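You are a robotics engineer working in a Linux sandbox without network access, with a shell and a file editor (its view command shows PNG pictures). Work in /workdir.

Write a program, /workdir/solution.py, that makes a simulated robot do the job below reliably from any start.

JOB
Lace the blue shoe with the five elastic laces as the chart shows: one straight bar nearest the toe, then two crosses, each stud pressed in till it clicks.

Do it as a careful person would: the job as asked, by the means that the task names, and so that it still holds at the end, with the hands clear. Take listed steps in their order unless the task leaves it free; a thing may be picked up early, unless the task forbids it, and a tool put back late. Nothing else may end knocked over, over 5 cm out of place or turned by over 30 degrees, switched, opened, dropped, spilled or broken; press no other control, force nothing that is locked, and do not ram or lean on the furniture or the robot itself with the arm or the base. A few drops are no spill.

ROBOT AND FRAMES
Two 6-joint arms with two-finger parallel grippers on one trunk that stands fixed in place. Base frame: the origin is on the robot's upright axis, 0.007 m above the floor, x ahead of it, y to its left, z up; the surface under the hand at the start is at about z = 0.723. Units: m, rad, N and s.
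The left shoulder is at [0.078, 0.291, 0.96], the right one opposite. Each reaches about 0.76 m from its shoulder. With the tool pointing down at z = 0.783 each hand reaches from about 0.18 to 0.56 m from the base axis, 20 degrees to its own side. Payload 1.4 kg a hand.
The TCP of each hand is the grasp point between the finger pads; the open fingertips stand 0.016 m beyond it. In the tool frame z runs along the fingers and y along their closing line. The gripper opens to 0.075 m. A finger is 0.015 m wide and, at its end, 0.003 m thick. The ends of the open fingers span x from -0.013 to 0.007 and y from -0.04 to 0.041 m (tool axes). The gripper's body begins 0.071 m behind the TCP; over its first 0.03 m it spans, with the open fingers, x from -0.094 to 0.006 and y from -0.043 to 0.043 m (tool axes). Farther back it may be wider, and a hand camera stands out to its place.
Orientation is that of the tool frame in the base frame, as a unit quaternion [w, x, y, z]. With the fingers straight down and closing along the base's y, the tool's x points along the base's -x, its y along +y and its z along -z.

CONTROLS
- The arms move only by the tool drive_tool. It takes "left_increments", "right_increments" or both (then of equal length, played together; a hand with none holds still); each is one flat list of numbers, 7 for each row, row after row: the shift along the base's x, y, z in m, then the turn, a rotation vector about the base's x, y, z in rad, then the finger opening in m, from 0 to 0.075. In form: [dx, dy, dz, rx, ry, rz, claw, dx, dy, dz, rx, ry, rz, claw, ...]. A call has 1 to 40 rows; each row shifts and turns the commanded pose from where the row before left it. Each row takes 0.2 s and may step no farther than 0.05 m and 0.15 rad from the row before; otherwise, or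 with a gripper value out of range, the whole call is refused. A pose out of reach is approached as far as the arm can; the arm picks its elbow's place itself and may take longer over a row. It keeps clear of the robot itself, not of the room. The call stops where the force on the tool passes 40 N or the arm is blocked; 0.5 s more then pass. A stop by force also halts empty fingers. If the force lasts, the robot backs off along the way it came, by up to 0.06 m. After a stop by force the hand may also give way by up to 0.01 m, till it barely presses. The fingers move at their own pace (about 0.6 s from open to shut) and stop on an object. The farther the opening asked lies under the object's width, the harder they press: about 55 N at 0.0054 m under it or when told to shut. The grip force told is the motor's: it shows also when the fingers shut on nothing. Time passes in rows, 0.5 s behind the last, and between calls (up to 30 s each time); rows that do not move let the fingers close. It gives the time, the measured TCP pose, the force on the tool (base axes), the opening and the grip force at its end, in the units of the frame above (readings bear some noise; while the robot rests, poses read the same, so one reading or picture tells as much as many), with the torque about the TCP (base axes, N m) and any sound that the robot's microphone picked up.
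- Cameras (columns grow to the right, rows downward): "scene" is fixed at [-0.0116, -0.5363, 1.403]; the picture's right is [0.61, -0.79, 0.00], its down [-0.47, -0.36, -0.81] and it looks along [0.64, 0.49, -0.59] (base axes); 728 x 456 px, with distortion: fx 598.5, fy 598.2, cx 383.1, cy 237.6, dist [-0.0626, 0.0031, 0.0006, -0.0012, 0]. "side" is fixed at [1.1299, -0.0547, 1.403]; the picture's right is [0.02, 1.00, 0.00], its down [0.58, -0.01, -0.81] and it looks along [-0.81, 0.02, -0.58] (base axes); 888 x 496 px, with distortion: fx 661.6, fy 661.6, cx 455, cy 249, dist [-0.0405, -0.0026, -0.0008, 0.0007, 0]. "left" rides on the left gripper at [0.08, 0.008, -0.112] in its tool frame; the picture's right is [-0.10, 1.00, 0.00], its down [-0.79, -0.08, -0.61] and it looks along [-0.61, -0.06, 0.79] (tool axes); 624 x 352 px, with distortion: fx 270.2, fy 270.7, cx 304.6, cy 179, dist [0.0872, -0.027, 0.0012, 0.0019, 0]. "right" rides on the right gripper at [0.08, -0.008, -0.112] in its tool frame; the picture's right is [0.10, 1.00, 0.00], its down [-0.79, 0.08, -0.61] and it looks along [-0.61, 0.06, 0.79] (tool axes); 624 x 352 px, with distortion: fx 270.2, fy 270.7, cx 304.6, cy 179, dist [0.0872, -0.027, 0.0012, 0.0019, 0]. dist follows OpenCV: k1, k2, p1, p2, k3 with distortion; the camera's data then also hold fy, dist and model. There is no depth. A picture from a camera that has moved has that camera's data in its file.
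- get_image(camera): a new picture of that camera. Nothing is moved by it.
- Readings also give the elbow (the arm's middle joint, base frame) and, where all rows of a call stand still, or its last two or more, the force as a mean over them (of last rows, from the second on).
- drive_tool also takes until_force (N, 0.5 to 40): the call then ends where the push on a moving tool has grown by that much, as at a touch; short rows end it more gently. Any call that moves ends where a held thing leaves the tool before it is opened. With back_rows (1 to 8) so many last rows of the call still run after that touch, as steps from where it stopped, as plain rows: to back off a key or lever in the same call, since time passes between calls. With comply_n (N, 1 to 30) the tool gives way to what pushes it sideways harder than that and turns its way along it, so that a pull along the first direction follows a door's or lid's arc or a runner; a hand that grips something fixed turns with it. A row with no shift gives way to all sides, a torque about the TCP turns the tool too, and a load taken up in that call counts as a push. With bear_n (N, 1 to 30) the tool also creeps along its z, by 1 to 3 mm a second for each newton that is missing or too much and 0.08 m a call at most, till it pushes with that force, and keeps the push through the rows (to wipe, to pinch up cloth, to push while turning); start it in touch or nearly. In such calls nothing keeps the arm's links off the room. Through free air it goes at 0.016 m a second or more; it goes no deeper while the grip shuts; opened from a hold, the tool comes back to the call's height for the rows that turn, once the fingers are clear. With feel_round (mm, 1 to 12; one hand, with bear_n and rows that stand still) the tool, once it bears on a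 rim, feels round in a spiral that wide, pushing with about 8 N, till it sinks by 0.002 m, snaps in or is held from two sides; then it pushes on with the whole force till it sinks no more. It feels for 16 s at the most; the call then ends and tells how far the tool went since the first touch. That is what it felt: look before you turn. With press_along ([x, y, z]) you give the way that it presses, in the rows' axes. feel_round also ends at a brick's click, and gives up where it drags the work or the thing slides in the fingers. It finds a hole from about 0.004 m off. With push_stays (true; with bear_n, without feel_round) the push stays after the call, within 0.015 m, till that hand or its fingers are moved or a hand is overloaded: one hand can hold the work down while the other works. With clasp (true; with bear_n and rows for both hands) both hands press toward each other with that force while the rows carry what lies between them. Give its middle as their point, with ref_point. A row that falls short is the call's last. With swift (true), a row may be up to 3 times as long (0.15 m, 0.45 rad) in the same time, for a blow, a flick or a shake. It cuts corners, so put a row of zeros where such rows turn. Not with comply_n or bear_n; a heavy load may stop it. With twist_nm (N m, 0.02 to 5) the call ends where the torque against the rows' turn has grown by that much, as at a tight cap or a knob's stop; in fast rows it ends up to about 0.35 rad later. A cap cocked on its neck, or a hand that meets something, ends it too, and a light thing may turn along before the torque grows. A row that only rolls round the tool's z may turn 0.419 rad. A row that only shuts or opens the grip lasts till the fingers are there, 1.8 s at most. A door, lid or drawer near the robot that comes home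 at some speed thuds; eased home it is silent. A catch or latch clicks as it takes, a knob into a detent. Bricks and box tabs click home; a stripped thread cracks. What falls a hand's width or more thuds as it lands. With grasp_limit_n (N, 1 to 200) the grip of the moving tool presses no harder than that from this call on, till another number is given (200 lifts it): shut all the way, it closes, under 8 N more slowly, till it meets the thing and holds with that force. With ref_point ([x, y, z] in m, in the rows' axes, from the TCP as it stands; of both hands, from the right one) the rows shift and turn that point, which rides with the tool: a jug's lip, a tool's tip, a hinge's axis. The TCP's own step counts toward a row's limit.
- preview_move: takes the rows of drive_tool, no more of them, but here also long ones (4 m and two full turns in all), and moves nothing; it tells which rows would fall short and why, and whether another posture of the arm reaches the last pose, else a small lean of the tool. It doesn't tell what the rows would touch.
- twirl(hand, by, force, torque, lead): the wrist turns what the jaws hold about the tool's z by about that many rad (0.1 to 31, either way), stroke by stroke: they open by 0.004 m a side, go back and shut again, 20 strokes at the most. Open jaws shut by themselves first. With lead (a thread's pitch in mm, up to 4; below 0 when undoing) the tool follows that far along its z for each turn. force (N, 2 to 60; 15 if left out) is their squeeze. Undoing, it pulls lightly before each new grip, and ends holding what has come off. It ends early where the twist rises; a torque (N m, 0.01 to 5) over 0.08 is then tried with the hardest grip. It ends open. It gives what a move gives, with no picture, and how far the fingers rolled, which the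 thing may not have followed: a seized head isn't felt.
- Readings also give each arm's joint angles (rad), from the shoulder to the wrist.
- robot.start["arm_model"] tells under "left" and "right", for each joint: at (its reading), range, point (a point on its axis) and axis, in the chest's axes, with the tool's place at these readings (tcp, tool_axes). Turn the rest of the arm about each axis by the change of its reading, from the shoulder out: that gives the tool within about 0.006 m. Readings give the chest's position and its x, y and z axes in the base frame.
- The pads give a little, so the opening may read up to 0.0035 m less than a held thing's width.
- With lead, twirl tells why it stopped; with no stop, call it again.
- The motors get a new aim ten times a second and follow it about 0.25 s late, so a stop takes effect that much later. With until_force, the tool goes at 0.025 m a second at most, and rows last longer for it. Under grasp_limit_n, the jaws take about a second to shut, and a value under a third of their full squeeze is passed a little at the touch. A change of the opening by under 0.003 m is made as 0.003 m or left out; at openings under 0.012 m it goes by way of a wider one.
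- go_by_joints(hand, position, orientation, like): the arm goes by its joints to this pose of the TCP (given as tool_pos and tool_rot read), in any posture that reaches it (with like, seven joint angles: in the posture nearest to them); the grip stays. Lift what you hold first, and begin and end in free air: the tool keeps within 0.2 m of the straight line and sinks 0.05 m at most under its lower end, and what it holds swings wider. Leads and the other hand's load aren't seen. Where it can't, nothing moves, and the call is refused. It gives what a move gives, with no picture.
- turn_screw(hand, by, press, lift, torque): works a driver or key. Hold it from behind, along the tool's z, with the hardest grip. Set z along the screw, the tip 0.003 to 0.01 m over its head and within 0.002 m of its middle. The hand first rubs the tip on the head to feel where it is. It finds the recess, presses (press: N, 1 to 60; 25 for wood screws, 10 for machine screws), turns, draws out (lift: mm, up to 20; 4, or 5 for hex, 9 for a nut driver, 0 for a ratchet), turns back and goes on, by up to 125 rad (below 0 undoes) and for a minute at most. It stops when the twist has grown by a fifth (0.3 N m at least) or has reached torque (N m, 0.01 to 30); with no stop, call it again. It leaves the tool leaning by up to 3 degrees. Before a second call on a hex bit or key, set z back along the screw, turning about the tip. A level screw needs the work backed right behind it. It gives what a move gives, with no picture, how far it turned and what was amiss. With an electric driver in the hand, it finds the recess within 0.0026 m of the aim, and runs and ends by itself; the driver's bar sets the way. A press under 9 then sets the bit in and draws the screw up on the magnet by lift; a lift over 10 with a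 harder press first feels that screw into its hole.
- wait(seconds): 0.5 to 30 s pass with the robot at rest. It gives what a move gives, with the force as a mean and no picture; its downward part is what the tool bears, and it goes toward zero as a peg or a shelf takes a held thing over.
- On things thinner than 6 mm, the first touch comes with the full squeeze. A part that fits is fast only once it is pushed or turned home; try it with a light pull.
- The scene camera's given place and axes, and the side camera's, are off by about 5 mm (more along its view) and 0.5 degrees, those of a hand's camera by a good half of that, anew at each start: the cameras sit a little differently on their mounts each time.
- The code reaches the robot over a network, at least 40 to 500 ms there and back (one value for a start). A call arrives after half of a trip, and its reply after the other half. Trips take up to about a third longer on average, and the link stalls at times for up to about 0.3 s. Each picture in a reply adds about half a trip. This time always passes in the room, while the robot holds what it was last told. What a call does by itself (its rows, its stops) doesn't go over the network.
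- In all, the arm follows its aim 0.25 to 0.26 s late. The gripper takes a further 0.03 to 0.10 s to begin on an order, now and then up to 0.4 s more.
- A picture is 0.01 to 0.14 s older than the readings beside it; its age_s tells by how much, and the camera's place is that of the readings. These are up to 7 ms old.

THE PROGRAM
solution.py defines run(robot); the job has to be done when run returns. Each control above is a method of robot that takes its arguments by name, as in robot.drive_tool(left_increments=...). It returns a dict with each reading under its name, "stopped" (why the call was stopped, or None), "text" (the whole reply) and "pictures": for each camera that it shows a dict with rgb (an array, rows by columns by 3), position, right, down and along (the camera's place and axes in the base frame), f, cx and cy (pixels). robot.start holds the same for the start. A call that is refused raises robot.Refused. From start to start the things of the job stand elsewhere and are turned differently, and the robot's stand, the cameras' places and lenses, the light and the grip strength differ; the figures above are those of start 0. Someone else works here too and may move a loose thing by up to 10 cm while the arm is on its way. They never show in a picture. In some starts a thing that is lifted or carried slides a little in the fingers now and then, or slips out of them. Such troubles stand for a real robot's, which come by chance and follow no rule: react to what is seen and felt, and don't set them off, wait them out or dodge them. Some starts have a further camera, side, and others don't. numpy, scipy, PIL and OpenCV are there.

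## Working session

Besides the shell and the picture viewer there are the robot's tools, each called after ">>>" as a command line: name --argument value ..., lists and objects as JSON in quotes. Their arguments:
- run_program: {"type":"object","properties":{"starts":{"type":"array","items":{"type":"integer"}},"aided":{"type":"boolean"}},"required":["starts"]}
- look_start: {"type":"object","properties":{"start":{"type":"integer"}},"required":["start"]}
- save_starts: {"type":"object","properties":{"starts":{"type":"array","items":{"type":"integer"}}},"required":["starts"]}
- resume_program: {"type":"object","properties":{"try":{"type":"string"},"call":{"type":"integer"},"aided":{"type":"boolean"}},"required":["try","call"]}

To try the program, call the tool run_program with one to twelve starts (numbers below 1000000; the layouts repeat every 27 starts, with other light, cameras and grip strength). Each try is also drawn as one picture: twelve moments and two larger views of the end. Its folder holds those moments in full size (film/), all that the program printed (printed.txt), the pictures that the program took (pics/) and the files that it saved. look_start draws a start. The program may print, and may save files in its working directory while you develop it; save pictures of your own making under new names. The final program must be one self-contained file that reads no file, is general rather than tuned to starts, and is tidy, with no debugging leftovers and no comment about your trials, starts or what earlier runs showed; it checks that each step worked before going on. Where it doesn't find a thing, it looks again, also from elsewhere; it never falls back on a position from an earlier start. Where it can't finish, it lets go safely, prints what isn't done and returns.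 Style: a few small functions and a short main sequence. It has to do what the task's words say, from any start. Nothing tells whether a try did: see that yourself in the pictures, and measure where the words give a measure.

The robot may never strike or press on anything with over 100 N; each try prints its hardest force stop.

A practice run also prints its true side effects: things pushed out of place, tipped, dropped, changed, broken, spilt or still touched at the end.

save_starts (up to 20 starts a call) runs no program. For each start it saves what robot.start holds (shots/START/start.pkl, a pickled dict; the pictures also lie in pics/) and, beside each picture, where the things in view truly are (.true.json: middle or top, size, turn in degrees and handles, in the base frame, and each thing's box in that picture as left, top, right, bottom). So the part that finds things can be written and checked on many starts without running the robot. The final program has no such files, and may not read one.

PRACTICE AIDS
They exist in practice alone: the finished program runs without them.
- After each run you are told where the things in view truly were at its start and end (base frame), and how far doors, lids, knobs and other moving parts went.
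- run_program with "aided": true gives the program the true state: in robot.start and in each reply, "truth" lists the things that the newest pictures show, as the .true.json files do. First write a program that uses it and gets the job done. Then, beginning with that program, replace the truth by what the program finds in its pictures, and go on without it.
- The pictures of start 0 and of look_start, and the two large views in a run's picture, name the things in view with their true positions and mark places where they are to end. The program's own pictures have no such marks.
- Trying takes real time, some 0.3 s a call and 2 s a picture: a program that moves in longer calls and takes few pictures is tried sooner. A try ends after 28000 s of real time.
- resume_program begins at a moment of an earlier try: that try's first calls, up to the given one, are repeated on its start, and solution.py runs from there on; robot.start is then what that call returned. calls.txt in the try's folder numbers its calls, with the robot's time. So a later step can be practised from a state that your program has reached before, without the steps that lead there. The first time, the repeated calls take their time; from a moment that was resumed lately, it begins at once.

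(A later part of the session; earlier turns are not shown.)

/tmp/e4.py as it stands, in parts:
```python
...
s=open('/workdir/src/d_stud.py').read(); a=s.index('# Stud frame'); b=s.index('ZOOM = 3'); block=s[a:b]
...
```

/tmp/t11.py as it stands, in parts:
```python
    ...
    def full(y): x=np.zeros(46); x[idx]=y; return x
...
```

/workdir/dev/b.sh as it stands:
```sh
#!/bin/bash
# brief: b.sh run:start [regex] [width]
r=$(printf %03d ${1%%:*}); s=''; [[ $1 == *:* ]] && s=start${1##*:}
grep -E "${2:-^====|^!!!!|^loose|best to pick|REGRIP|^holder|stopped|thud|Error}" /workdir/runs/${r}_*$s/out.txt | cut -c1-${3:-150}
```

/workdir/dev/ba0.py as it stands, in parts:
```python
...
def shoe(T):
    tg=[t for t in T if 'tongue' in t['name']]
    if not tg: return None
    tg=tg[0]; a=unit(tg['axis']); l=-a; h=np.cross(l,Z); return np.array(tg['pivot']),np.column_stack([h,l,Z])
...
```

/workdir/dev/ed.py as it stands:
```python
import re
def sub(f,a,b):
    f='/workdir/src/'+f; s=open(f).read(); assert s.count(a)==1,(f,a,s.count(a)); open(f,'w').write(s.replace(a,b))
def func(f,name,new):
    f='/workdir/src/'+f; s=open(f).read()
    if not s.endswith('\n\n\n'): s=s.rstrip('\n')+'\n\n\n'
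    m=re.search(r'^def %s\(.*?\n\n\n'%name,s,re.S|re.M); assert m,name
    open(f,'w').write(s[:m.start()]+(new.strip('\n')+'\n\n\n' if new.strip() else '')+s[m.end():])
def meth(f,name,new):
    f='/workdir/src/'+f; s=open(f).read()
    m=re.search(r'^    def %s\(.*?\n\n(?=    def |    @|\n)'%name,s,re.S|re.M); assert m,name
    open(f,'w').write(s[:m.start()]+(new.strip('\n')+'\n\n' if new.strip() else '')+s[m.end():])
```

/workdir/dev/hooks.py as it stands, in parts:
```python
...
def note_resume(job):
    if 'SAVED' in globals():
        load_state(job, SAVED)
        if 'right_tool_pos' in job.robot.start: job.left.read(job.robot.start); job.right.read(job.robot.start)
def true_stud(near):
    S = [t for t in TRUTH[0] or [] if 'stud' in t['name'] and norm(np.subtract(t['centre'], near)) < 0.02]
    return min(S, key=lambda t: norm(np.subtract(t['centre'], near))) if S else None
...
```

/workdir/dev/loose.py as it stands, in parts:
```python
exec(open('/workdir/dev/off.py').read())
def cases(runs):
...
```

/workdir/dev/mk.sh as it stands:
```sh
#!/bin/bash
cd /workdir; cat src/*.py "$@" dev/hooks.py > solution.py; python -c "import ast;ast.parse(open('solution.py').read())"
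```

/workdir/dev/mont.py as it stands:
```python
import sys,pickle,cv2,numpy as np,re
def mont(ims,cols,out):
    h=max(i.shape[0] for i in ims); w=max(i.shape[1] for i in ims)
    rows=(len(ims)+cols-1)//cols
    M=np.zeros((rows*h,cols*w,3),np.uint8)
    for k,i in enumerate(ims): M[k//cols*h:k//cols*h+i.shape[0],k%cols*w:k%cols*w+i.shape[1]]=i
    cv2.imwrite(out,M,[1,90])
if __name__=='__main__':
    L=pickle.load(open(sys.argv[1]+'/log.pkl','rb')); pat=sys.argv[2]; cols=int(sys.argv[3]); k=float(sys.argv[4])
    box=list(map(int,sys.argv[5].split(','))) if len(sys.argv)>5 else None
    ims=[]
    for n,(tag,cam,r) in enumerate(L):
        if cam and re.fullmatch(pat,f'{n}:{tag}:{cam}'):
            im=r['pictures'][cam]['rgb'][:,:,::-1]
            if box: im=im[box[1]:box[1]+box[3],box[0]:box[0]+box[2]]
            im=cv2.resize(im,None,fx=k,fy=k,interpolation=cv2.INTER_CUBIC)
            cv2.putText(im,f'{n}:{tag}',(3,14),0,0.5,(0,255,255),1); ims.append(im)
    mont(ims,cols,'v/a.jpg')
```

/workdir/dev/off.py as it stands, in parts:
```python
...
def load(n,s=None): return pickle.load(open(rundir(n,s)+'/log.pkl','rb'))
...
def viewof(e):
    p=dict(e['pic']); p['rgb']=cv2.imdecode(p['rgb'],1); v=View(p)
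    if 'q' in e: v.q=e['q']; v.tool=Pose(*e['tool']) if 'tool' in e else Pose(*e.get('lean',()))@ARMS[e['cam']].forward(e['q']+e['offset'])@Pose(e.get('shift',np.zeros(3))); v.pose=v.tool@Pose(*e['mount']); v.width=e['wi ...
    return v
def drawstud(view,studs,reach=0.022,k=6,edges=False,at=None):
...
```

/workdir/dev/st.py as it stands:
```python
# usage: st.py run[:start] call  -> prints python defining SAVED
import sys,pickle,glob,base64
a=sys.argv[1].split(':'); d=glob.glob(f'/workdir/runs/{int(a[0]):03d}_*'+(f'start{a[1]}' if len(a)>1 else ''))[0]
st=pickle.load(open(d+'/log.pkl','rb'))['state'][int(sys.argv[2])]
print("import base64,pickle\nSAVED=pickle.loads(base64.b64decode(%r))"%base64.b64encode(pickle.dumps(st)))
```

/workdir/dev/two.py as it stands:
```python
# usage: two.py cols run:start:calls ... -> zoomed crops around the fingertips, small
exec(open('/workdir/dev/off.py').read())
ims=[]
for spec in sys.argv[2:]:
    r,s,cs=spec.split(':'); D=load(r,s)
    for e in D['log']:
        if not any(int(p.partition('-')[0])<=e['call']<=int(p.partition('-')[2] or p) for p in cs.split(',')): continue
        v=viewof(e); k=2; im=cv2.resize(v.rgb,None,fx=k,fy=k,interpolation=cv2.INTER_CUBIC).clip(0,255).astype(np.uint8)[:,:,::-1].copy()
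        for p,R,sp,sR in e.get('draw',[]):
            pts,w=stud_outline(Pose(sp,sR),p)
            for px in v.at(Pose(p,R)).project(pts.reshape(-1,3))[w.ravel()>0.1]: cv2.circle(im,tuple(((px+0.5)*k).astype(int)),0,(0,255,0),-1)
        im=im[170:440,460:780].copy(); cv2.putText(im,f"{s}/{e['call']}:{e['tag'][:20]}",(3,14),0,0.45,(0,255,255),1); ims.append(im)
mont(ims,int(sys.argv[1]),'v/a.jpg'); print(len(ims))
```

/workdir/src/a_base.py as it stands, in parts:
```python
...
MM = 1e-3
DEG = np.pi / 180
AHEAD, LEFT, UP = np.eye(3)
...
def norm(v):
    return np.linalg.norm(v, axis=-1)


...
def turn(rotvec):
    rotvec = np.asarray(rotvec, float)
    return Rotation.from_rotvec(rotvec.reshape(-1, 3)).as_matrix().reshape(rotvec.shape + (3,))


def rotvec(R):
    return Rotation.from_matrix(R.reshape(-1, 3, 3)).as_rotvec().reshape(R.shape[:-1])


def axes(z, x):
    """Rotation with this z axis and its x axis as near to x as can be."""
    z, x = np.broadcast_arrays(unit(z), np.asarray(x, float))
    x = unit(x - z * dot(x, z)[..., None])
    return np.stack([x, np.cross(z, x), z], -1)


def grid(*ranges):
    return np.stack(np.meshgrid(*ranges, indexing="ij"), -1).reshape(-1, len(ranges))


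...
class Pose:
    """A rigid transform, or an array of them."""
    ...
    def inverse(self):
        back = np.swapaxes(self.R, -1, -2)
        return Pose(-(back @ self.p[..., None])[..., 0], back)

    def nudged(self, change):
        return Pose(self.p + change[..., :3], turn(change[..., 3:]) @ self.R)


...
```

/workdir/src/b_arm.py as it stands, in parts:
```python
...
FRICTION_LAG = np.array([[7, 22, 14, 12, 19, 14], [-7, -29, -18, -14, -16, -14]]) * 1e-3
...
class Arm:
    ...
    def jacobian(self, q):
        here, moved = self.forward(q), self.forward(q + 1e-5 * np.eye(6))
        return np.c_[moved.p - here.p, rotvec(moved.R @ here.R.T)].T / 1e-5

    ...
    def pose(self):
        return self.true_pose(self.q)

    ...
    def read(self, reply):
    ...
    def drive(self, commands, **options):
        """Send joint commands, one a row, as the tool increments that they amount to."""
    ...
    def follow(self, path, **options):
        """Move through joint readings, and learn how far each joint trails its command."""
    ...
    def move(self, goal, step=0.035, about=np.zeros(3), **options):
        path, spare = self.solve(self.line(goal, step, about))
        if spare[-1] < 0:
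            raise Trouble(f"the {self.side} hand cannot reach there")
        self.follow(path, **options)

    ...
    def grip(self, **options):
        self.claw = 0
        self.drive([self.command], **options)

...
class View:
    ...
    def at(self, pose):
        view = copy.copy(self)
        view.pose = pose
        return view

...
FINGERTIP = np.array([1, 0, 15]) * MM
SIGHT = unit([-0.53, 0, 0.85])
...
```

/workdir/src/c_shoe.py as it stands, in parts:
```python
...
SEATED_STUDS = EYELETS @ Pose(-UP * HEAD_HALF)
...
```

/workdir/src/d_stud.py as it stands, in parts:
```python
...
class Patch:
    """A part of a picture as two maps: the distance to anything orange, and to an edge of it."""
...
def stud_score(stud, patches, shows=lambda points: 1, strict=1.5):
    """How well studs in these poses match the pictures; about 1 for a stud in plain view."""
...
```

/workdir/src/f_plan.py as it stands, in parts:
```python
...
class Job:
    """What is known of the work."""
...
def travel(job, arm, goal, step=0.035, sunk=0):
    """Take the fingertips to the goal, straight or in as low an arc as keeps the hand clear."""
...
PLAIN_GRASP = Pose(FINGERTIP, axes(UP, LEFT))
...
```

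```bash
cd /workdir && awk '/STATE 25|STATE 26/{p=1} p{print} /STATE 283/{exit}' runs/034_start37/out.txt | grep -v best | cut -c1-170 | tail -48; python dev/two.py 4 34:37:262-283
```

```text
==== STATE 262 seated [0, 5, 2, 6]
lay [0.1 0.2 0.3 0.4 0.5]
  [263] r t=592.9 lag [ -8  20 -19  16  15 -12] F [-9.6, 0.4, -3.3] w 0.01 53.4  
  [264] r t=595.4 lag [ 10  21  23 -26  12  14] F [0.0, -0.2, 3.6] w 0.01 52.9  
  [265] r t=599.9 lag [-17 -28  13 -18 -20 -15] F [6.0, -0.2, -1.4] w 0.01 53.1  
held [ 2.29  0.   15.96] [0.09 0.   1.  ] 0.349 moved 0.0
   ERR true-believed [-7.37 -0.49  1.08] tilt 32 vs 31
aim 1 [] [0. 0. 0.] cost 0.102 home True turn [0. 0. 0.]
  [267] r t=602.0 lag [-13  29 -18 -28 -11   9] F [-8.2, 2.2, 3.2] w 0.01 53.3  
settle [ 0.47 -0.41 -1.72] [-4.35 -4.06  0.53  6.19 -3.17  4.15]
  [268] r t=603.7 lag [ 14  30 -19 -28  18 -19] F [-8.6, 1.0, 2.5] w 0.01 52.8  
settle [ 0.49 -0.22 -1.36] [-4.13 -3.22  1.05  4.29 -4.45  4.47]
  [269] r t=605.4 lag [ 19  42 -20 -41  21 -16] F [-10.8, 0.6, 5.6] w 0.01 53.0  
  [270] r t=607.7 lag [ 25  61  15 -39   0   1] F [-7.3, -3.7, 11.1] w 0.01 52.9  
pressed [ 0. 14.] [ 0.08 -0.83 -4.06]
  [271] r t=610.0 lag [ 39  91  26 -52  -3   1] F [-10.0, -4.6, 18.6] w 0.01 53.0  
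pressed [ 0. 24.] [-0.33 -1.56 -2.51]
  [272] r t=612.3 lag [ 46 111  35 -61  -7   1] F [-17.5, -6.4, 24.7] w 0.01 52.5  
pressed [ 0. 31.] [-0.22 -2.15 -1.04]
  [273] r t=614.6 lag [ 54 123  42 -69 -10   1] F [-14.7, -8.3, 27.5] w 0.01 53.0  
pressed [ 0. 37.] [-1.05 -4.07  1.5 ]
  [274] r t=616.9 lag [ 59 126  34 -68   2 -15] F [-14.3, -7.3, 23.8] w 0.01 53.0  
pressed [ 0.15 36.  ] [ 0.06 -1.25 -0.53]
  [275] r t=619.2 lag [  44  111   35 -104  -27   14] F [-20.0, -6.8, 27.4] w 0.01 53.1  
pressed [-0.15 36.  ] [0.95 5.72 5.11]
  [276] r t=621.7 lag [ 42 109  39  45  -5 -14] F [-7.2, -5.4, 17.2] w 0.01 52.3  
pressed [ 0.3 36. ] [ 1.17 -0.27  6.67]
  [277] r t=624.5 lag [ 45  68   2 -63  -3  15] F [-11.5, -4.3, 14.5] w 0.01 53.4  ['heard: snap']
pressed [-0.3 36. ] [ 6.64  9.24 10.46]
  [278] r t=626.2 lag [-1 -6  0 23  7 -2] F [-1.6, -1.5, 1.2] w 0.01 52.5  
   TRUE [0.495, -0.346, 0.831] yaw -14.0 tilt 20
  [279] r t=627.3 lag [-1 -6  1 20  3 -4] F [0.2, -1.2, -0.6] w 0.015 0.8  
  [281] r t=630.9 lag [-10 -28  11  23 -13 -15] F [5.0, -0.5, -3.2] w 0.015 0.1  
  [282] r t=637.1 lag [  8  32 -30  20  11 -13] F [-9.3, 0.6, -0.6] w 0.075 0.0  
refind [1.98 4.03 1.37] -0.018
refind [-0.    2.21  0.4 ] 0.145
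refind [ 4.71 -1.05  0.54] 0.342
refind [-3.98  3.75  1.44] 0.323
refind [0.25 2.71 0.45] 0.091
shoe [3, 4, 7, 8, 9] [] [8.88 4.3  0.  ] -0.071 [0.43 0.38 0.08 0.28 0.35]
==== STATE 283 seated [0, 5, 2, 6, 1]
2
```

View /workdir/v/a.jpg

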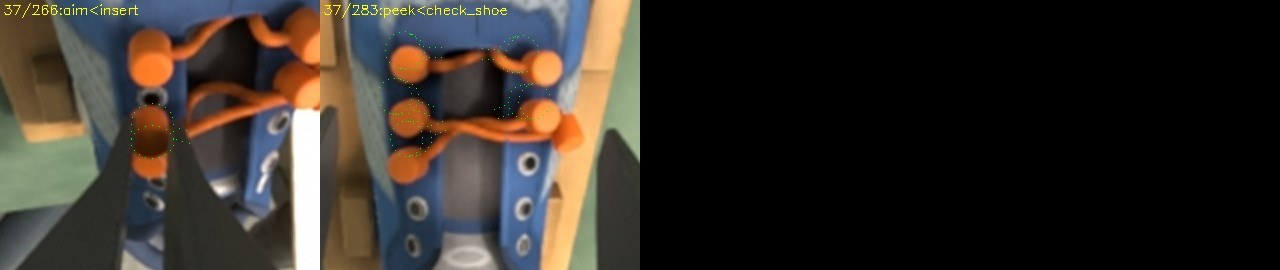

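```bash
cd /workdir && cat > /tmp/t4.py <<'E'
import sys,glob,re,numpy as np
def nums(l): return [float(x) for x in re.findall(r'-?\d+\.?\d*(?:e[-+]\d+)?',l)]
for d in sorted(glob.glob(f'/workdir/runs/{int(sys.argv[1]):03d}_*')):
    L=list(open(d+'/out.txt')); out=[]
    for a,b in zip(L,L[1:]):
        if b.startswith('aim') and 'ERR' in a: n=nums(a); out.append('e%s(%.0f %.0f %.0f t%d)'%(b.split()[1],*n[:3],n[3]-n[4]))
    print(d.split('start')[-1],*out[:13])
E
python /tmp/t4.py 34; grep -h "^calibrated right" runs/034_start37/out.txt | tail -1;  dev/b.sh 34:37 '^shoe' 200; python dev/show.py 34:37 266 full 1
```

```text
2 e5(-3 -1 1 t7) e5(-3 -0 -0 t3) e0(-3 -1 -1 t2) e7(-3 -1 1 t2) e1(1 1 -1 t1) e1(-3 -0 -2 t0) e6(-3 -1 1 t0) e2(-3 -0 -1 t-1) e9(-1 2 2 t8) e3(2 2 -1 t0) e3(-2 1 -2 t6) e8(-3 -1 1 t1) e4(-3 1 -0 t-1)
31 e0(-5 0 3 t-3) e5(-3 1 -2 t3) e5(-2 1 -0 t0) e2(-4 -3 4 t5) e6(-1 -1 -1 t1) e6(-2 2 -1 t5) e1(-5 0 4 t-1) e7(-1 2 1 t-1) e4(-5 -1 3 t-10) e8(-3 1 1 t1) e8(-3 1 0 t-3) e3(-4 1 2 t-2) e9(-4 1 1 t-3)
33 e0(-3 -1 4 t-10) e5(1 -0 2 t1) e5(2 1 1 t-1) e2(-1 -1 4 t-8) e6(0 1 3 t2) e1(-3 0 4 t2)
34 e5(-2 1 3 t-3) e0(-2 1 3 t3) e0(2 -1 0 t-20) e0(-0 2 2 t-1) e7(-1 2 2 t-4) e1(-0 1 3 t1) e1(-1 0 2 t7) e6(-3 2 5 t-2) e2(0 1 1 t-2) e9(-1 4 5 t0) e3(1 0 2 t0) e8(-2 2 3 t-1)
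35 e0(-4 -0 1 t-5) e5(-3 1 -1 t-1) e2(-3 -3 2 t3) e6(-4 -1 1 t-1) e1(-4 -0 1 t-1) e7(-3 -1 0 t-6) e4(-5 -1 1 t1) e8(-3 0 0 t0)
36 e5(-4 -0 1 t0) e0(-4 -2 0 t0) e7(-5 2 2 t0) e1(-4 -1 1 t-8) e6(-4 -1 0 t-4) e2(-5 -1 2 t0) e9(-8 1 4 t1) e3(-5 -1 2 t0) e3(-2 3 -3 t-2) e8(-5 -2 2 t3) e4(-3 -1 2 t4) e4(-1 -1 -2 t-8)
37 e0(-4 -0 -1 t-6) e5(-4 2 -3 t-1) e2(-4 -2 -0 t0) e6(-6 -0 -2 t0) e1(-7 -0 1 t1)
40 e5(-4 -0 1 t-1) e0(-2 -0 -1 t6) e7(-4 1 2 t1) e1(-2 0 -1 t-5) e6(-3 -0 1 t2) e2(-1 -2 -0 t6) e2(-2 1 -0 t-2) e9(-4 1 2 t0) e9(-6 2 1 t34) e9(-8 2 -0 t37) e9(-7 1 -1 t37) e9(-6 0 0 t40) e9(-5 1 1 t41)
calibrated right [  0.07   0.07  -0.07   2.14  -0.     0.78  11.43  67.6  -16.6  -42.33  -0.07  -0.19   0.04   0.38  -1.11   0.21   0.48  -0.64] 93 0.62
shoe [1, 2, 3, 4, 6, 7, 8, 9] [10] [-0.39  0.14 -0.  ] -0.062 [0.22 0.2  0.09 0.26 0.5  0.34 0.38 0.2  1.4 ]
shoe [1, 2, 3, 4, 6, 7, 8, 9] [10, 15] [ 0.12 -0.78  0.  ] -0.011 [0.5  0.25 0.11 0.1  0.03 0.19 0.2  0.15 0.95 0.78]
shoe [1, 3, 4, 7, 8, 9] [10, 12, 15] [0.49 0.74 0.  ] 0.014 [0.15 0.27 0.04 0.08 0.3  0.22 0.8  0.36 1.22]
shoe [1, 3, 4, 7, 8, 9] [10, 12, 15, 16] [ 0.88 -0.73  0.  ] -0.042 [0.99 0.16 0.21 0.2  0.32 0.18 0.86 0.41 1.18 0.61]
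shoe [3, 4, 7, 8, 9] [] [8.88 4.3  0.  ] -0.071 [0.43 0.38 0.08 0.28 0.35]
1
```

```bash
cd /workdir && cat > /tmp/t5.py <<'E'
exec(open('/workdir/dev/off.py').read())
C=[]
for r in (33,34):
  for d in sorted(glob.glob(f'/workdir/runs/{r:03d}_*')):
    s=int(d.split('start')[-1]); D=load(r,s)
    for e in D['log']:
        if e['tag'].startswith('aim') and e.get('draw'):
            v=viewof(e); p,R,sp,sR=e['draw'][0]; held=Pose(sp,sR); TRUTH[0]=e['truth']; t=true_stud(v.tool(held.p))
            if t: C.append((f'{r}:{s}:{e["call"]}',{k:e[k] for k in e if k!='truth'},t['tilt']))
pickle.dump(C,open('/tmp/held.pkl','wb')); print(len(C))
E
python /tmp/t5.py; cat > /tmp/t6.py <<'E'
exec(open('/workdir/dev/off.py').read())
C=pickle.load(open('/tmp/held.pkl','rb')); rows=[]; ims=[]
for name,e,tt in C:
    v=viewof(e); p,R,sp,sR=e['draw'][0]; held=Pose(sp,sR); view=v.at(Pose(p,R))
    slides,tilts=grid(np.arange(-5,5,0.2)*MM,np.arange(-60,61,2)*DEG).T
    tries=Pose(held.p+np.outer(slides,np.cross(LEFT,SIGHT)),turn(np.outer(-tilts,LEFT))@held.R)
    sc=stud_score(tries,[Patch(view,held.p,0.022)],lambda points:(abs(points[...,1])<4.2*MM)*(np.arange(54)<48))
    k=np.argmax(sc-(slides/0.015)**2-0.1*abs(tilts))
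    a=np.arange(-45,46)*DEG; T=np.arccos(-((v.tool.R@turn(np.outer(-a,LEFT))@held.z))[:,2])/DEG
    slope=(T[50]-T[40])/10; true=a[np.argmin(abs(T-tt)+0.03*abs(a)/DEG)]/DEG
    th=np.arctan2(-held.z[0],held.z[2])/DEG
    if abs(slope)>0.6:
        rows.append((th,true,tilts[k]/DEG)); print(name,'th %.0f true %.0f est %.0f score %.2f (was %.2f)'%(th,true,tilts[k]/DEG,sc[k],sc[tilts==0].max()))
        if len(ims)<24 and abs(th)<10:
            im=drawstud(view,[tries[k]],0.014,None); im=cv2.resize(im,(200,200),interpolation=cv2.INTER_AREA); cv2.putText(im,'%s %d/%d'%(name[3:],true,round(tilts[k]/DEG)),(2,12),0,0.4,(0,255,255)); ims.append(im)
rows=np.array(rows); m=abs(rows[:,1])<15; print('rms before',np.sqrt((rows[m,1]**2).mean()),'after',np.sqrt(((rows[m,1]-rows[m,2])**2).mean()), 'bias',(rows[m,2]-rows[m,1]).mean())
mont(ims,6,'v/a.jpg')
E
python /tmp/t6.py
```

```text
113
33:29:91 th -0 true -2 est 18 score 0.37 (was 0.23)
33:29:123 th -20 true 3 est 0 score 0.40 (was 0.40)
33:29:176 th 5 true 3 est 12 score 0.38 (was 0.30)
33:29:206 th 55 true -11 est -22 score 0.37 (was 0.21)
33:29:290 th 0 true 0 est 0 score 0.33 (was 0.33)
33:29:323 th -25 true 0 est 0 score 0.48 (was 0.48)
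33:30:88 th 0 true -2 est -4 score 0.30 (was 0.25)
33:30:120 th -15 true -1 est -6 score 0.46 (was 0.39)
33:30:183 th 0 true 6 est -4 score 0.31 (was 0.26)
33:30:214 th -15 true -4 est -8 score 0.48 (was 0.42)
33:30:271 th -0 true 4 est -22 score 0.39 (was 0.28)
33:30:308 th -30 true 2 est 2 score 0.49 (was 0.48)
33:30:360 th 5 true 8 est 16 score 0.36 (was 0.24)
33:30:432 th -5 true 3 est -2 score 0.44 (was 0.43)
33:30:542 th 15 true 0 est 16 score 0.36 (was 0.30)
33:31:88 th -5 true -8 est 4 score 0.32 (was 0.31)
33:31:120 th -15 true -5 est -4 score 0.41 (was 0.40)
33:33:85 th -5 true -9 est -14 score 0.44 (was 0.41)
33:33:119 th -34 true 7 est 10 score 0.47 (was 0.38)
34:2:128 th -0 true 7 est 22 score 0.28 (was 0.13)
34:2:142 th -0 true 4 est 18 score 0.37 (was 0.26)
34:2:177 th -20 true 2 est -4 score 0.47 (was 0.46)
34:2:259 th 0 true 2 est 22 score 0.32 (was 0.21)
34:2:291 th 60 true 1 est -12 score 0.38 (was 0.35)
34:2:317 th 0 true 0 est -12 score 0.39 (was 0.32)
34:2:377 th -0 true 0 est -26 score 0.39 (was 0.31)
34:2:410 th -20 true -1 est -4 score 0.49 (was 0.47)
34:2:496 th 5 true -10 est 0 score 0.30 (was 0.30)
34:2:556 th -5 true 8 est -6 score 0.38 (was 0.32)
34:2:628 th 0 true 2 est -10 score 0.36 (was 0.30)
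34:2:662 th -35 true -1 est -2 score 0.50 (was 0.48)
34:2:690 th -0 true -6 est -10 score 0.36 (was 0.27)
34:31:136 th -5 true -4 est -14 score 0.36 (was 0.32)
34:31:170 th 55 true 4 est 10 score 0.35 (was 0.29)
34:31:200 th 20 true 0 est 10 score 0.40 (was 0.20)
34:31:255 th -5 true 7 est 6 score 0.35 (was 0.30)
34:31:290 th 60 true 2 est 4 score 0.41 (was 0.33)
34:31:317 th -0 true 5 est 0 score 0.39 (was 0.39)
34:31:389 th -0 true -1 est 0 score 0.37 (was 0.37)
34:31:427 th -30 true -1 est 4 score 0.46 (was 0.44)
34:31:483 th 0 true -20 est 0 score 0.39 (was 0.39)
34:31:538 th -0 true -4 est -2 score 0.41 (was 0.41)
34:31:657 th 5 true -13 est -10 score 0.41 (was 0.33)
34:33:86 th -5 true -11 est -16 score 0.45 (was 0.40)
34:33:116 th -35 true 1 est 8 score 0.49 (was 0.48)
34:33:128 th -35 true -1 est 0 score 0.48 (was 0.48)
34:33:187 th -5 true -8 est -6 score 0.39 (was 0.36)
34:33:219 th -40 true 2 est 4 score 0.46 (was 0.43)
34:33:268 th -10 true 2 est 0 score 0.41 (was 0.41)
34:34:88 th 5 true -3 est -4 score 0.36 (was 0.29)
34:34:126 th -25 true 3 est 2 score 0.41 (was 0.40)
34:34:143 th -25 true -20 est -50 score 0.52 (was 0.33)
34:34:238 th 5 true -4 est -6 score 0.30 (was 0.28)
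34:34:272 th 55 true 2 est 0 score 0.33 (was 0.33)
34:34:302 th 5 true 7 est 4 score 0.35 (was 0.31)
34:34:351 th 0 true -2 est 0 score 0.34 (was 0.34)
34:34:383 th -30 true -2 est 0 score 0.46 (was 0.46)
34:34:444 th 5 true 0 est -6 score 0.33 (was 0.27)
34:35:84 th 0 true -5 est -4 score 0.38 (was 0.31)
34:35:112 th -20 true -1 est -6 score 0.45 (was 0.42)
34:35:182 th -5 true 4 est -8 score 0.40 (was 0.38)
34:35:219 th -20 true -1 est -6 score 0.46 (was 0.40)
34:35:268 th -5 true -1 est -2 score 0.41 (was 0.40)
34:35:304 th -35 true -10 est -22 score 0.48 (was 0.38)
34:35:352 th -0 true 1 est -4 score 0.35 (was 0.32)
34:35:384 th -20 true 0 est -4 score 0.46 (was 0.43)
34:36:89 th -0 true 0 est -4 score 0.36 (was 0.30)
34:36:117 th -20 true 0 est 0 score 0.32 (was 0.32)
34:36:167 th -0 true 0 est -6 score 0.33 (was 0.31)
34:36:198 th -10 true -8 est -10 score 0.31 (was 0.28)
34:36:256 th 0 true -5 est -6 score 0.43 (was 0.34)
34:36:294 th -29 true 0 est -8 score 0.47 (was 0.44)
34:36:355 th 5 true 1 est 8 score 0.28 (was 0.26)
34:36:579 th -10 true -8 est -12 score 0.41 (was 0.34)
34:37:85 th -0 true -6 est -26 score 0.46 (was 0.32)
34:37:120 th -20 true -1 est -2 score 0.43 (was 0.43)
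34:37:179 th -0 true 0 est -12 score 0.41 (was 0.31)
34:37:213 th -15 true 0 est -4 score 0.30 (was 0.29)
34:37:266 th -5 true 1 est -6 score 0.37 (was 0.35)
34:40:89 th -0 true -1 est -16 score 0.32 (was 0.27)
34:40:124 th -25 true 6 est -2 score 0.49 (was 0.48)
34:40:178 th 0 true 1 est 2 score 0.31 (was 0.30)
34:40:207 th -15 true -5 est -10 score 0.44 (was 0.41)
34:40:263 th 0 true 2 est -12 score 0.33 (was 0.29)
34:40:301 th -40 true 6 est 8 score 0.41 (was 0.39)
34:40:329 th 0 true -2 est -22 score 0.36 (was 0.29)
34:40:380 th -0 true 0 est -12 score 0.35 (was 0.32)
34:40:393 th -0 true 35 est 34 score 0.34 (was -0.08)
34:40:414 th -0 true 39 est 30 score 0.28 (was -0.08)
34:40:424 th -0 true 38 est 30 score 0.31 (was -0.08)
34:40:445 th -0 true 41 est 30 score 0.34 (was -0.04)
34:40:455 th -0 true 42 est 38 score 0.33 (was -0.09)
34:40:477 th -0 true 45 est 30 score 0.40 (was 0.14)
34:40:489 th -0 true 45 est 22 score 0.36 (was 0.16)
34:40:510 th -0 true 45 est -16 score 0.39 (was 0.29)
34:40:520 th -0 true 45 est -14 score 0.42 (was 0.30)
34:40:540 th -0 true 45 est -20 score 0.43 (was 0.30)
34:40:550 th -0 true 45 est -18 score 0.40 (was 0.29)
rms before 4.631096935233532 after 9.048236747305749 bias -2.388235294117647
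```

View /workdir/v/a.jpg

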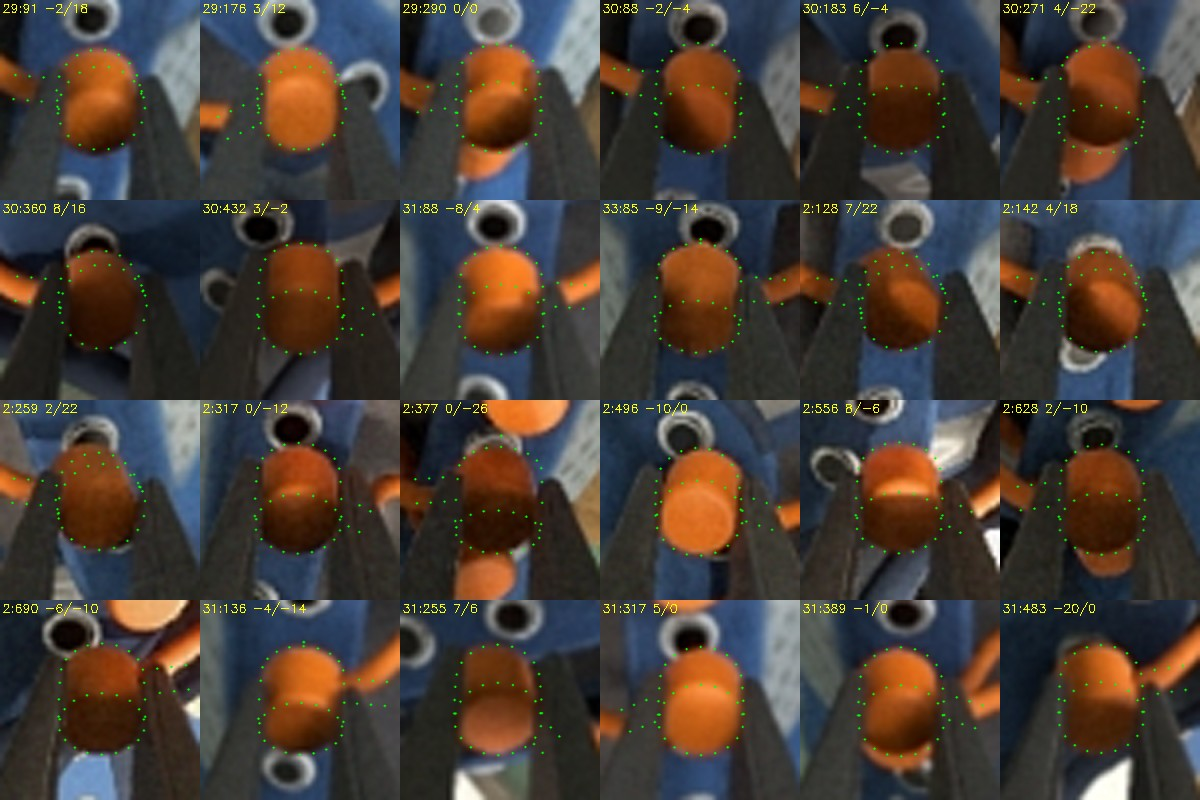

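```bash
cd /workdir && cat > /tmp/t8.py <<'E'
exec(open('/workdir/dev/off.py').read())
def nums(l): return [float(x) for x in re.findall(r'-?\d+\.?\d*(?:e[-+]\d+)?',l)]
R=[]
for d in sorted(glob.glob('/workdir/runs/034_*')):
    s=int(d.split('start')[-1]); D=load(34,s); M=[m for m in D['mov'] if m['side']=='right']; idx={m['call']:i for i,m in enumerate(M)}
    L=list(open(d+'/out.txt')); E=[]
    for a,b in zip(L,L[1:]):
        if b.startswith('settle') and '] r t=' in a:
            i=idx[int(nums(a)[0])]; m,p=M[i],M[i-1]; n=nums(b); err=np.array(n[3:9])*1e-3
            if norm(np.array(n[:3]))>5: continue
            want=m['q']-err-p['q']; R.append((want,err,p['command']-p['q'],m['command']-m['q'],np.where(want>0,*p['lag']),np.full(6,s))); E.append(n[:3])
    print(s,len(E),'median',np.median(norm(np.array(E))).round(2),'rms xyz',np.sqrt((np.array(E)**2).mean(0)),'mean',np.mean(E,0))
R=np.array(R)*1e3; pickle.dump(R,open('/tmp/R.pkl','wb'))
for j in range(6):
    w,e,t0,t1,lag,_=R[:,:,j].T; out=[]
    for same in (True,False):
        for lo,hi in ((1,4),(4,8),(8,16),(16,40),(40,999)):
            m=(abs(w)>lo)&(abs(w)<=hi)&((np.sign(w)==np.sign(t0))==same)
            if m.sum()>7:
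                x=(e*np.sign(w))[m]; c=np.corrcoef(((t0-lag)*np.sign(w))[m],x)[0,1]
                out.append('%d:%+.1f±%.1f%s'%(lo,x.mean(),x.std(),'(r%.1f)'%c if same else ''))
        out.append('||')
    print(j,*out)
E
python /tmp/t8.py
```

```text
2 116 median 1.6 rms xyz [1.37 1.17 0.92] mean [ 0.2  -0.04 -0.06]
31 127 median 1.77 rms xyz [1.55 1.21 1.14] mean [ 0.4  -0.09 -0.28]
33 57 median 1.93 rms xyz [1.44 1.67 1.08] mean [ 0.56  0.12 -0.03]
34 96 median 1.98 rms xyz [1.74 1.41 1.11] mean [ 0.56 -0.04 -0.03]
35 51 median 1.73 rms xyz [1.54 0.93 1.27] mean [ 0.59  0.01 -0.33]
36 97 median 2.1 rms xyz [1.75 1.46 1.23] mean [ 0.71  0.04 -0.42]
37 48 median 1.81 rms xyz [1.39 1.03 0.99] mean [ 0.35  0.25 -0.05]
40 92 median 1.95 rms xyz [1.91 1.06 1.47] mean [ 0.35 -0.04 -0.37]
0 1:-0.7±1.8(r-0.4) 4:-2.3±3.0(r-0.8) 8:-1.2±3.0(r-0.8) 16:-0.6±2.1(r-0.4) || 1:+0.0±1.9 4:-1.4±2.4 8:-1.7±2.5 16:+0.2±1.8 40:-0.5±1.2 ||
1 1:-0.5±3.0(r-0.2) 4:-1.4±3.4(r-0.4) 8:-1.3±5.3(r-0.4) 16:-0.5±3.7(r-0.4) 40:-1.9±4.4(r-0.4) || 1:-0.5±2.9 4:+0.3±5.2 8:-0.4±4.0 16:+0.8±4.3 40:+3.9±4.7 ||
2 1:+2.0±4.0(r-0.0) 4:+2.3±4.6(r0.2) 8:+0.7±6.0(r0.1) 16:+0.8±4.1(r0.1) 40:-0.7±5.3(r0.0) || 1:+1.2±4.6 4:+0.5±4.4 8:+0.1±4.6 16:-2.4±6.5 40:+1.9±4.2 ||
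3 1:+2.3±4.7(r-0.2) 4:-1.5±5.7(r-0.2) 8:-1.8±7.5(r-0.2) 16:-2.0±8.1(r-0.5) 40:-1.3±6.9(r-0.0) || 1:+1.5±5.7 4:-0.4±5.7 8:-2.3±6.5 16:-3.6±6.9 40:-1.8±4.2 ||
4 1:+0.5±3.2(r-0.2) 4:-2.2±3.2(r-0.3) 8:-2.8±5.1(r-0.6) 16:-0.6±4.4(r-0.6) || 1:+0.3±3.6 4:-1.2±3.9 8:-1.5±7.0 16:+1.6±4.1 40:-0.6±3.8 ||
5 1:+1.2±3.0(r-0.0) 4:+0.5±3.1(r-0.3) 8:+2.3±3.1(r-0.0) 16:+1.8±3.0(r-0.2) 40:-0.2±4.4(r-0.1) || 1:+0.5±3.0 4:+0.4±3.7 8:+0.2±3.2 16:+1.4±3.3 ||
```

```bash
cd /workdir && python dev/st.py 34:36 99 > /tmp/st.py && cat > /tmp/x.py <<'E'

SCATTER = np.array([2.3, 3.5, 4.5, 5.5, 3.6, 3.2]) * 1e-3
def trim(self, goal, weight=0.02, k=0.6):
    J, here = self.jacobian(self.q + self.offset), self.pose
    J = np.r_[J[:3] + np.cross(J[3:].T, here.R @ FINGERTIP).T, weight * J[3:]]
    error = np.r_[goal(FINGERTIP) - here(FINGERTIP), weight * rotvec(goal.R @ here.R.T)]
    choices = J * grid(*[[0, 1]] * 6)[1:, None]
    steps = np.linalg.pinv(choices) @ error
    best = np.argmin(norm(steps @ J.T - error) ** 2 + k * ((choices * SCATTER) ** 2).sum((1, 2)))
    q0 = self.q
    self.follow([self.q + steps[best]])
    return steps[best], self.q - q0
def run(robot):
    job = Job(robot); note_resume(job); arm = job.right
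    rng = np.random.default_rng(1); res = []
    base = job.shoe @ SEATED_STUDS[2] @ PLAIN_GRASP.inverse()
    base = Pose(base.p + 0.04 * UP, axes(base.z, -job.shoe.x))
    travel(job, arm, base)
    for n in range(48):
        goal = base.nudged(rng.normal(0, [0.006] * 3 + [0.08] * 3))
        arm.move(goal + -0.008 * goal.z, 0.008)
        arm.move(goal, 0.008); E = [goal.inverse()(arm.pose(FINGERTIP)) - FINGERTIP]; S = []
        for k in range(4):
            if norm(E[-1]) < 0.8 * MM: break
            if n % 3 == 0: arm.move(goal, 0.008)
            else: S.append(trim(arm, goal, k=(0.5, 1)[n % 3 - 1]))
            E.append(goal.inverse()(arm.pose(FINGERTIP)) - FINGERTIP)
        res.append((n % 3, np.array(E), S, rotvec(goal.R @ arm.pose.R.T)))
    pickle.dump(res, open('res.pkl', 'wb'))
E
dev/mk.sh /tmp/st.py /tmp/x.py
```

```text
(no output)
```

>>> resume_program --try "034_start36" --call 99 --aided true

```text
start 36: the program ran to its end; ended at 608 s after 219 calls; force stops 0; side effects: none; picture: runs/035_start36/film.png
truly, at the start (base frame, m): orange elastic lace middle [0.591, 0.048, 0.754]; lace stud middle [0.561, 0.056, 0.754], turned -105.0 degrees; lace stud middle [0.621, 0.04, 0.754], turned 75.0 degrees; orange elastic lace middle [0.58, 0.008, 0.754]; lace stud middle [0.55, 0.016, 0.754], turned -105.0 degrees; lace stud middle [0.61, 0.0, 0.754], turned 75.0 degrees; orange elastic lace middle [0.569, -0.033, 0.754]; lace stud middle [0.539, -0.025, 0.754], turned -105.0 degrees; lace stud middle [0.599, -0.041, 0.754], turned 75.0 degrees; orange elastic lace middle [0.559, -0.073, 0.754]; lace stud middle [0.529, -0.065, 0.754], turned -105.0 degrees; lace stud middle [0.588, -0.081, 0.754], turned 75.0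 degrees; orange elastic lace middle [0.548, -0.114, 0.754]; lace stud middle [0.518, -0.106, 0.754], turned -105.0 degrees; lace stud middle [0.578, -0.122, 0.754], turned 75.0 degrees; blue shoe tongue middle [0.481, -0.408, 0.838], turned to -6.5 degrees (shut -43.0, open 0.0)
truly, at the end (base frame, m): orange elastic lace middle [0.431, -0.398, 0.83]; lace stud middle [0.416, -0.424, 0.826], turned -20.0 degrees; lace stud middle [0.445, -0.371, 0.832], turned 164.0 degrees; orange elastic lace middle [0.58, 0.008, 0.755]; lace stud middle [0.55, 0.016, 0.754], turned -105.0 degrees; lace stud middle [0.61, 0.0, 0.754], turned 75.0 degrees; orange elastic lace middle [0.569, -0.033, 0.755]; lace stud middle [0.539, -0.025, 0.754], turned -105.0 degrees; lace stud middle [0.599, -0.041, 0.754], turned 75.0 degrees; orange elastic lace middle [0.559, -0.073, 0.755]; lace stud middle [0.529, -0.065, 0.754], turned -105.0 degrees; lace stud middle [0.588, -0.081, 0.754], turned 75.0 degrees; orange elastic lace middle [0.548, -0.114, 0.755]; lace stud middle [0.518, -0.106, 0.754], turned -105.0 degrees; lace stud middle [0.578, -0.122, 0.754], turned 75.0 degrees; blue shoe tongue middle [0.481, -0.408, 0.838], turned to -6.5 degrees (shut -43.0, open 0.0)
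truly, parts that move: blue shoe tongue turns from -43 (shut) to 0 (open) degrees: -6.5 at the start, -6.5 to -6.5 on the way, -6.5 at the end
```

```bash
cd /workdir && cat > /tmp/t9.py <<'E'
import pickle,sys,glob,numpy as np
np.set_printoptions(precision=1,suppress=True,linewidth=200)
res=pickle.load(open(glob.glob(f'runs/{int(sys.argv[1]):03d}_*')[0]+'/res.pkl','rb'))
for m in range(3):
    R=[r for r in res if r[0]==m]
    print(m,' | '.join(' '.join('%.1f'%x for x in np.linalg.norm(r[1],axis=1)*1e3) for r in R))
    print('   final rms',np.sqrt(np.mean([r[1][-1]**2 for r in R],0))*1e3,'tries',np.mean([len(r[1]) for r in R]),'rot',np.sqrt(np.mean([r[3]**2 for r in R]))*57)
S=np.array([s for r in res for s in r[2]])*1e3
for j in range(6):
    w,g=S[:,0,j],S[:,1,j]; m=abs(w)>1
    print(j,'still',(~m).sum(),np.sqrt((g[~m]**2).mean()).round(1),'moved',' '.join('%.0f>%.0f'%p for p in sorted(zip(w[m],g[m])))[:420])
E
python /tmp/t9.py 35
```

```text
0 4.5 3.6 0.6 | 2.3 0.9 0.5 | 2.9 1.6 0.9 0.8 | 3.6 1.3 1.1 0.8 | 3.8 0.7 | 2.2 0.6 | 1.1 1.3 1.3 1.6 0.7 | 1.0 0.9 1.8 3.5 1.7 | 4.0 0.6 | 0.3 | 1.0 2.8 1.7 1.1 0.7 | 1.1 1.1 0.8 0.7 | 0.3 | 2.3 1.3 2.5 0.7 | 0.9 0.5 | 1.9 0.8 2.6 1.0 1.4
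   final rms [0.6 0.3 0.3] tries 3.25 rot 0.15169102023370795
1 2.5 1.3 0.8 0.7 | 1.5 0.9 0.9 1.0 0.4 | 3.2 1.4 0.6 | 0.9 2.4 0.6 | 1.0 2.7 0.7 | 2.4 1.2 0.1 | 2.0 2.0 3.7 1.1 1.9 | 2.2 1.7 1.8 1.1 1.8 | 1.3 1.9 0.6 | 1.6 1.1 0.6 | 3.8 1.4 0.3 | 2.0 3.1 0.9 0.9 2.4 | 1.9 2.5 1.0 1.1 1.1 | 1.0 2.8 2.3 0.8 0.9 | 0.4 | 0.7
   final rms [0.9 0.4 0.5] tries 3.5625 rot 0.4824507488784966
2 3.4 0.3 | 3.5 0.3 | 2.5 2.9 0.6 | 2.1 1.8 1.2 1.2 1.2 | 1.7 2.0 1.2 1.4 0.7 | 0.7 | 2.1 2.2 1.4 1.4 0.9 | 1.7 2.4 1.3 1.1 1.3 | 1.0 1.3 2.7 0.9 0.9 | 0.9 1.4 3.1 1.7 0.7 | 2.7 2.9 0.4 | 1.2 2.6 2.6 1.3 1.5 | 3.3 0.4 | 1.0 1.0 1.0 1.0 1.1 | 2.3 1.7 0.4 | 1.0 3.0 2.0 1.5 1.6
   final rms [0.7 0.4 0.3] tries 3.8125 rot 0.7711081136661414
0 still 67 1.2 moved -27>-28 -24>-25 -14>-14 -14>-11 -12>-14 -12>-11 -12>-9 -10>-7 -9>-7 -7>-8 -7>-5 -6>-4 -6>-7 -5>-5 7>7 8>9 11>9 12>12 13>14
1 still 65 2.5 moved -10>-11 -9>-5 -8>-2 -8>-13 -7>-7 -7>-7 -7>1 -6>-6 -5>-0 -5>-13 -4>-3 -4>-7 -4>-10 -4>-7 -4>-1 -4>-2 4>4 5>6 5>6 6>6 6>8
2 still 86 2.5 moved 
3 still 68 3.6 moved -9>-14 -9>-7 -8>-5 -7>-3 -7>-6 -5>-5 4>6 7>5 7>8 8>12 9>5 9>4 9>6 10>-0 10>10 11>13 11>12 12>12
4 still 64 2.2 moved -58>-61 -52>-52 -34>-33 -34>-27 -32>-28 -27>-30 -24>-22 -18>-19 -17>-17 -16>-15 -13>-11 -13>-13 -12>-12 -9>-13 7>6 7>4 13>9 17>16 18>22 22>21 24>20 35>34
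5 still 30 2.6 moved -28>-28 -24>-19 -17>-18 -16>-14 -14>-16 -12>-12 -12>-10 -11>-14 -11>-9 -11>-14 -9>-7 -9>-5 -7>-7 -7>-6 -7>-5 -7>-5 -6>-7 -6>-9 -5>-5 -5>-2 -5>-6 -5>-6 -5>-8 -4>-1 -4>1 -3>-7 -3>-5 -2>0 -2>-2 1>0 1>0 1>0 1>0 2>0 3>4 3>7 3>-1 3>2 3>3 5>-1 6>5 6>2 6>1 6>4 6>5 6>3 7>14 7>7 8>12 9>4 10>10 13>9 14>14 15>14 18>17 23>23
```

```bash
cd /workdir && cat > /tmp/t9.py <<'E'
exec(open('/workdir/dev/off.py').read())
M=load(35)['mov']
for j in range(6):
    X=[((p['command']-p['q'])[j]*1e3,(m['q']-p['q'])[j]*1e3,(m['command']-p['command'])*1e3) for p,m in zip(M,M[1:]) if abs(m['command']-p['command'])[j]<0.001]
    lead=np.array([x[0] for x in X]); d=np.array([x[1] for x in X]); dc=np.array([x[2] for x in X])
    A=np.c_[lead,dc]; c=np.linalg.lstsq(np.delete(A,j+1,1),d,rcond=None)[0]
    print(j,len(X),'along lead %.1f ± %.1f'%((d*np.sign(lead)).mean(),(d*np.sign(lead)).std()),c,'res',(np.delete(A,j+1,1)@c-d).std().round(1))
    print('   ',' '.join('%.0f>%.0f'%p for p in sorted(zip(lead,d))[::2]))
X=[]
for s in (2,31,36):
    M=[m for m in load(34,s)['mov'] if m['side']=='left']
    X+=[np.r_[(p['command']-p['q']),(m['q']-p['q'])]*1e3 for p,m in zip(M,M[1:]) if norm(m['command']-p['command'])<1e-9]
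print(np.array(X).round()[:16])
E
python /tmp/t9.py
```

```text
0 96 along lead 0.7 ± 1.1 [ 0.05 -0.01 -0.   -0.01 -0.    0.  ] res 1.0
    -15>-0 -12>1 -11>0 -11>-1 -10>1 8>-0 9>1 9>0 10>-0 10>-0 10>-0 10>1 10>-0 10>-0 10>2 11>0 11>-0 11>0 11>0 11>0 11>-1 11>0 11>-0 11>-0 11>0 11>2 12>1 12>-0 12>0 12>1 12>3 12>0 13>0 13>-1 13>1 13>2 13>0 13>-1 13>4 13>1 13>0 13>0 14>3 14>3 14>2 14>2 14>2 15>3
1 85 along lead 1.7 ± 2.1 [ 0.08 -0.02 -0.02 -0.02  0.02  0.02] res 1.9
    -33>-6 -31>0 -29>-2 -29>-0 -28>-7 -28>-0 -28>0 -27>-1 -27>-3 -26>-0 -24>-0 -20>-1 14>0 18>1 18>1 19>-0 20>-0 20>0 21>1 21>0 21>0 21>2 21>0 22>-1 22>0 23>4 23>0 23>2 23>2 23>2 24>5 24>0 24>0 24>0 24>6 25>2 25>3 25>-0 26>6 26>4 27>4 28>5 30>2
2 105 along lead 1.5 ± 3.0 [ 0.1   0.08  0.05  0.04 -0.05 -0.02] res 2.3
    -34>-3 -33>-5 -32>-9 -31>2 -30>1 -30>-3 -28>-0 -28>-0 -27>-0 -27>-1 -26>-0 -26>-2 -25>0 -24>-0 -24>0 -23>1 -1>-2 1>0 2>-0 2>-1 2>-0 2>-0 3>-1 3>-0 3>5 4>-0 4>-0 4>-2 5>0 5>0 6>-0 6>1 6>-1 6>5 7>6 7>8 7>3 8>1 8>-0 8>0 8>-3 8>-1 9>1 10>15 10>-1 11>-0 11>-0 11>4 13>-2 13>5 14>0 15>8 19>5
3 84 along lead 2.2 ± 3.6 [ 0.22 -0.06 -0.05 -0.    0.03  0.02] res 2.8
    -19>-5 -16>-3 -15>1 -15>-5 -15>-13 -15>-5 -14>-7 -14>-2 -13>-7 -13>0 -13>-0 -12>-2 -12>-0 -12>0 -12>-2 -12>3 -12>-3 -11>2 -11>0 -11>-3 -10>-1 -10>-4 -10>-0 -9>1 -9>0 -9>-0 -8>0 -8>-0 -8>1 -8>1 -7>-8 -6>-0 -6>-0 -4>-0 -3>-0 -3>3 14>0 16>-0 18>4 21>7 24>14 27>4
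4 87 along lead 1.5 ± 2.2 [ 0.12 -0.01 -0.01  0.02  0.01  0.01] res 2.0
    -25>-6 -21>-6 -20>0 -19>-3 -19>-0 -18>0 -16>-3 -16>-0 -14>0 7>0 7>0 8>-0 9>-0 9>2 9>0 9>0 10>-1 10>-2 10>0 10>-0 10>1 11>2 11>1 11>0 11>0 11>7 11>2 11>2 11>0 12>-0 12>5 12>0 12>2 13>1 13>-2 13>-0 14>2 14>3 14>4 15>2 15>-0 16>0 17>7 18>7
5 53 along lead 1.9 ± 2.0 [ 0.14  0.08  0.01  0.01  0.02 -0.04] res 1.7
    -18>-2 -17>-6 -15>-2 -15>-5 -14>-5 -13>-0 -13>-1 -13>-0 -12>0 -12>0 -10>2 10>-0 10>2 12>1 12>2 12>0 13>4 14>-0 14>2 15>1 15>3 15>4 15>0 16>2 16>0 16>2 17>3
[[ 14.  27.  18.  26. -13. -15.   1.  -0.  -0.   1.  -3.  -2.]
 [ 11.  24. -25.  19. -21.  11.  -0.  -0.   0.   0.  -2.   2.]
 [ 14.  31. -23.  24. -15.  17.   0.   0.  -0.  -0.  -0.   0.]
 [  9. -25.   8.  -5. -17.  10.  -0.   0.   3.  -2.   0.  -1.]
 [  7.  33.  22. -13. -24.  18.  -0.  -0.   1.  -2.  -7.   2.]
 [-14. -30. -17.  16. -20. -18.  -1.   0.  -1.   3.  -2.  -2.]
 [-12. -28.  24. -20.  16.  13.  -1.  -0.   2.  -5.   2.   0.]
 [-13. -35.  24. -23. -21. -12.  -0.  -0.   1.  -1.   0.  -2.]
 [ 12.  30. -19. -21.  11.  16.  -0.   2.   0. -13.   0.   2.]
 [ 11.  18. -17. -12. -18. -17.  -0.   0.   0.  -2.   0.  -2.]
 [  9.  28.  14. -17. -21.  13.  -0.   0.   3. -11.  -4.   0.]
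 [-10. -30.  12. -12. -17.  17.  -1.   0.   0.  -2.  -2.   0.]
 [  9.  26.  14.  21.  11. -11.   0.  -0.   0.   2.   4.  -0.]
 [-13. -32.  13.  18. -21. -17.  -0.  -0.   0.   4.   0.  -3.]
 [ -8.  33. -28.  -8.  21. -11.   0.   8. -15.   4.   2.   0.]
 [ -9. -29.  14. -12. -20. -15.  -0.  -0.  -0.   0.  -0.  -2.]]
```

```bash
cd /workdir && python - <<'E'
exec(open('dev/ed.py').read())
meth('b_arm.py','follow','''
    def resting(self):
        """The command that holds the joints where they are, well short of making them slip."""
        return self.q + 0.4 * (self.command - self.q) + 0.6 * self.lag.mean(0)

    def follow(self, path, **options):
        """Move through joint readings, and learn how far each joint trails its command."""
        last, way, commands = self.q, np.zeros(6), [self.resting()]
        for q in path:
            moving = abs(q - last) > 0.001
            way, last = np.where(moving, np.sign(q - last), way), np.where(moving, q, last)
            commands.append(np.where(moving, q + np.where(way > 0, *self.lag), commands[-1]))
        before, (*commands, end) = self.q, commands
        easing = [end + (commands[-1] - end) * left for left in (0.4, 0.18, 0.07, 0, 0)]
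        self.drive(commands[1:] + easing, **options)
        trail = self.command - self.q
        for k, sense in enumerate((1, -1)):
            known = (way == sense) & ((sense * (self.q - before) > 0.002) | (sense * (trail - self.lag[k]) > 0))
            ratio = np.clip(trail / FRICTION_LAG[k], 0.2, 2.0)
            self.lag[k] += 0.4 * known * (ratio * FRICTION_LAG[k] - self.lag[k])
''')
sub('b_arm.py',"self.drive([self.command], **options)","self.drive([self.resting()] * 2, **options)")
E
sed -i 's/rng = np.random.default_rng(1)/rng = np.random.default_rng(2)/; s/range(48)/range(60)/; s/k=(0.5, 1)/k=(0.3, 0.8)/' /tmp/x.py; dev/mk.sh /tmp/st.py /tmp/x.py
```

```text
(no output)
```

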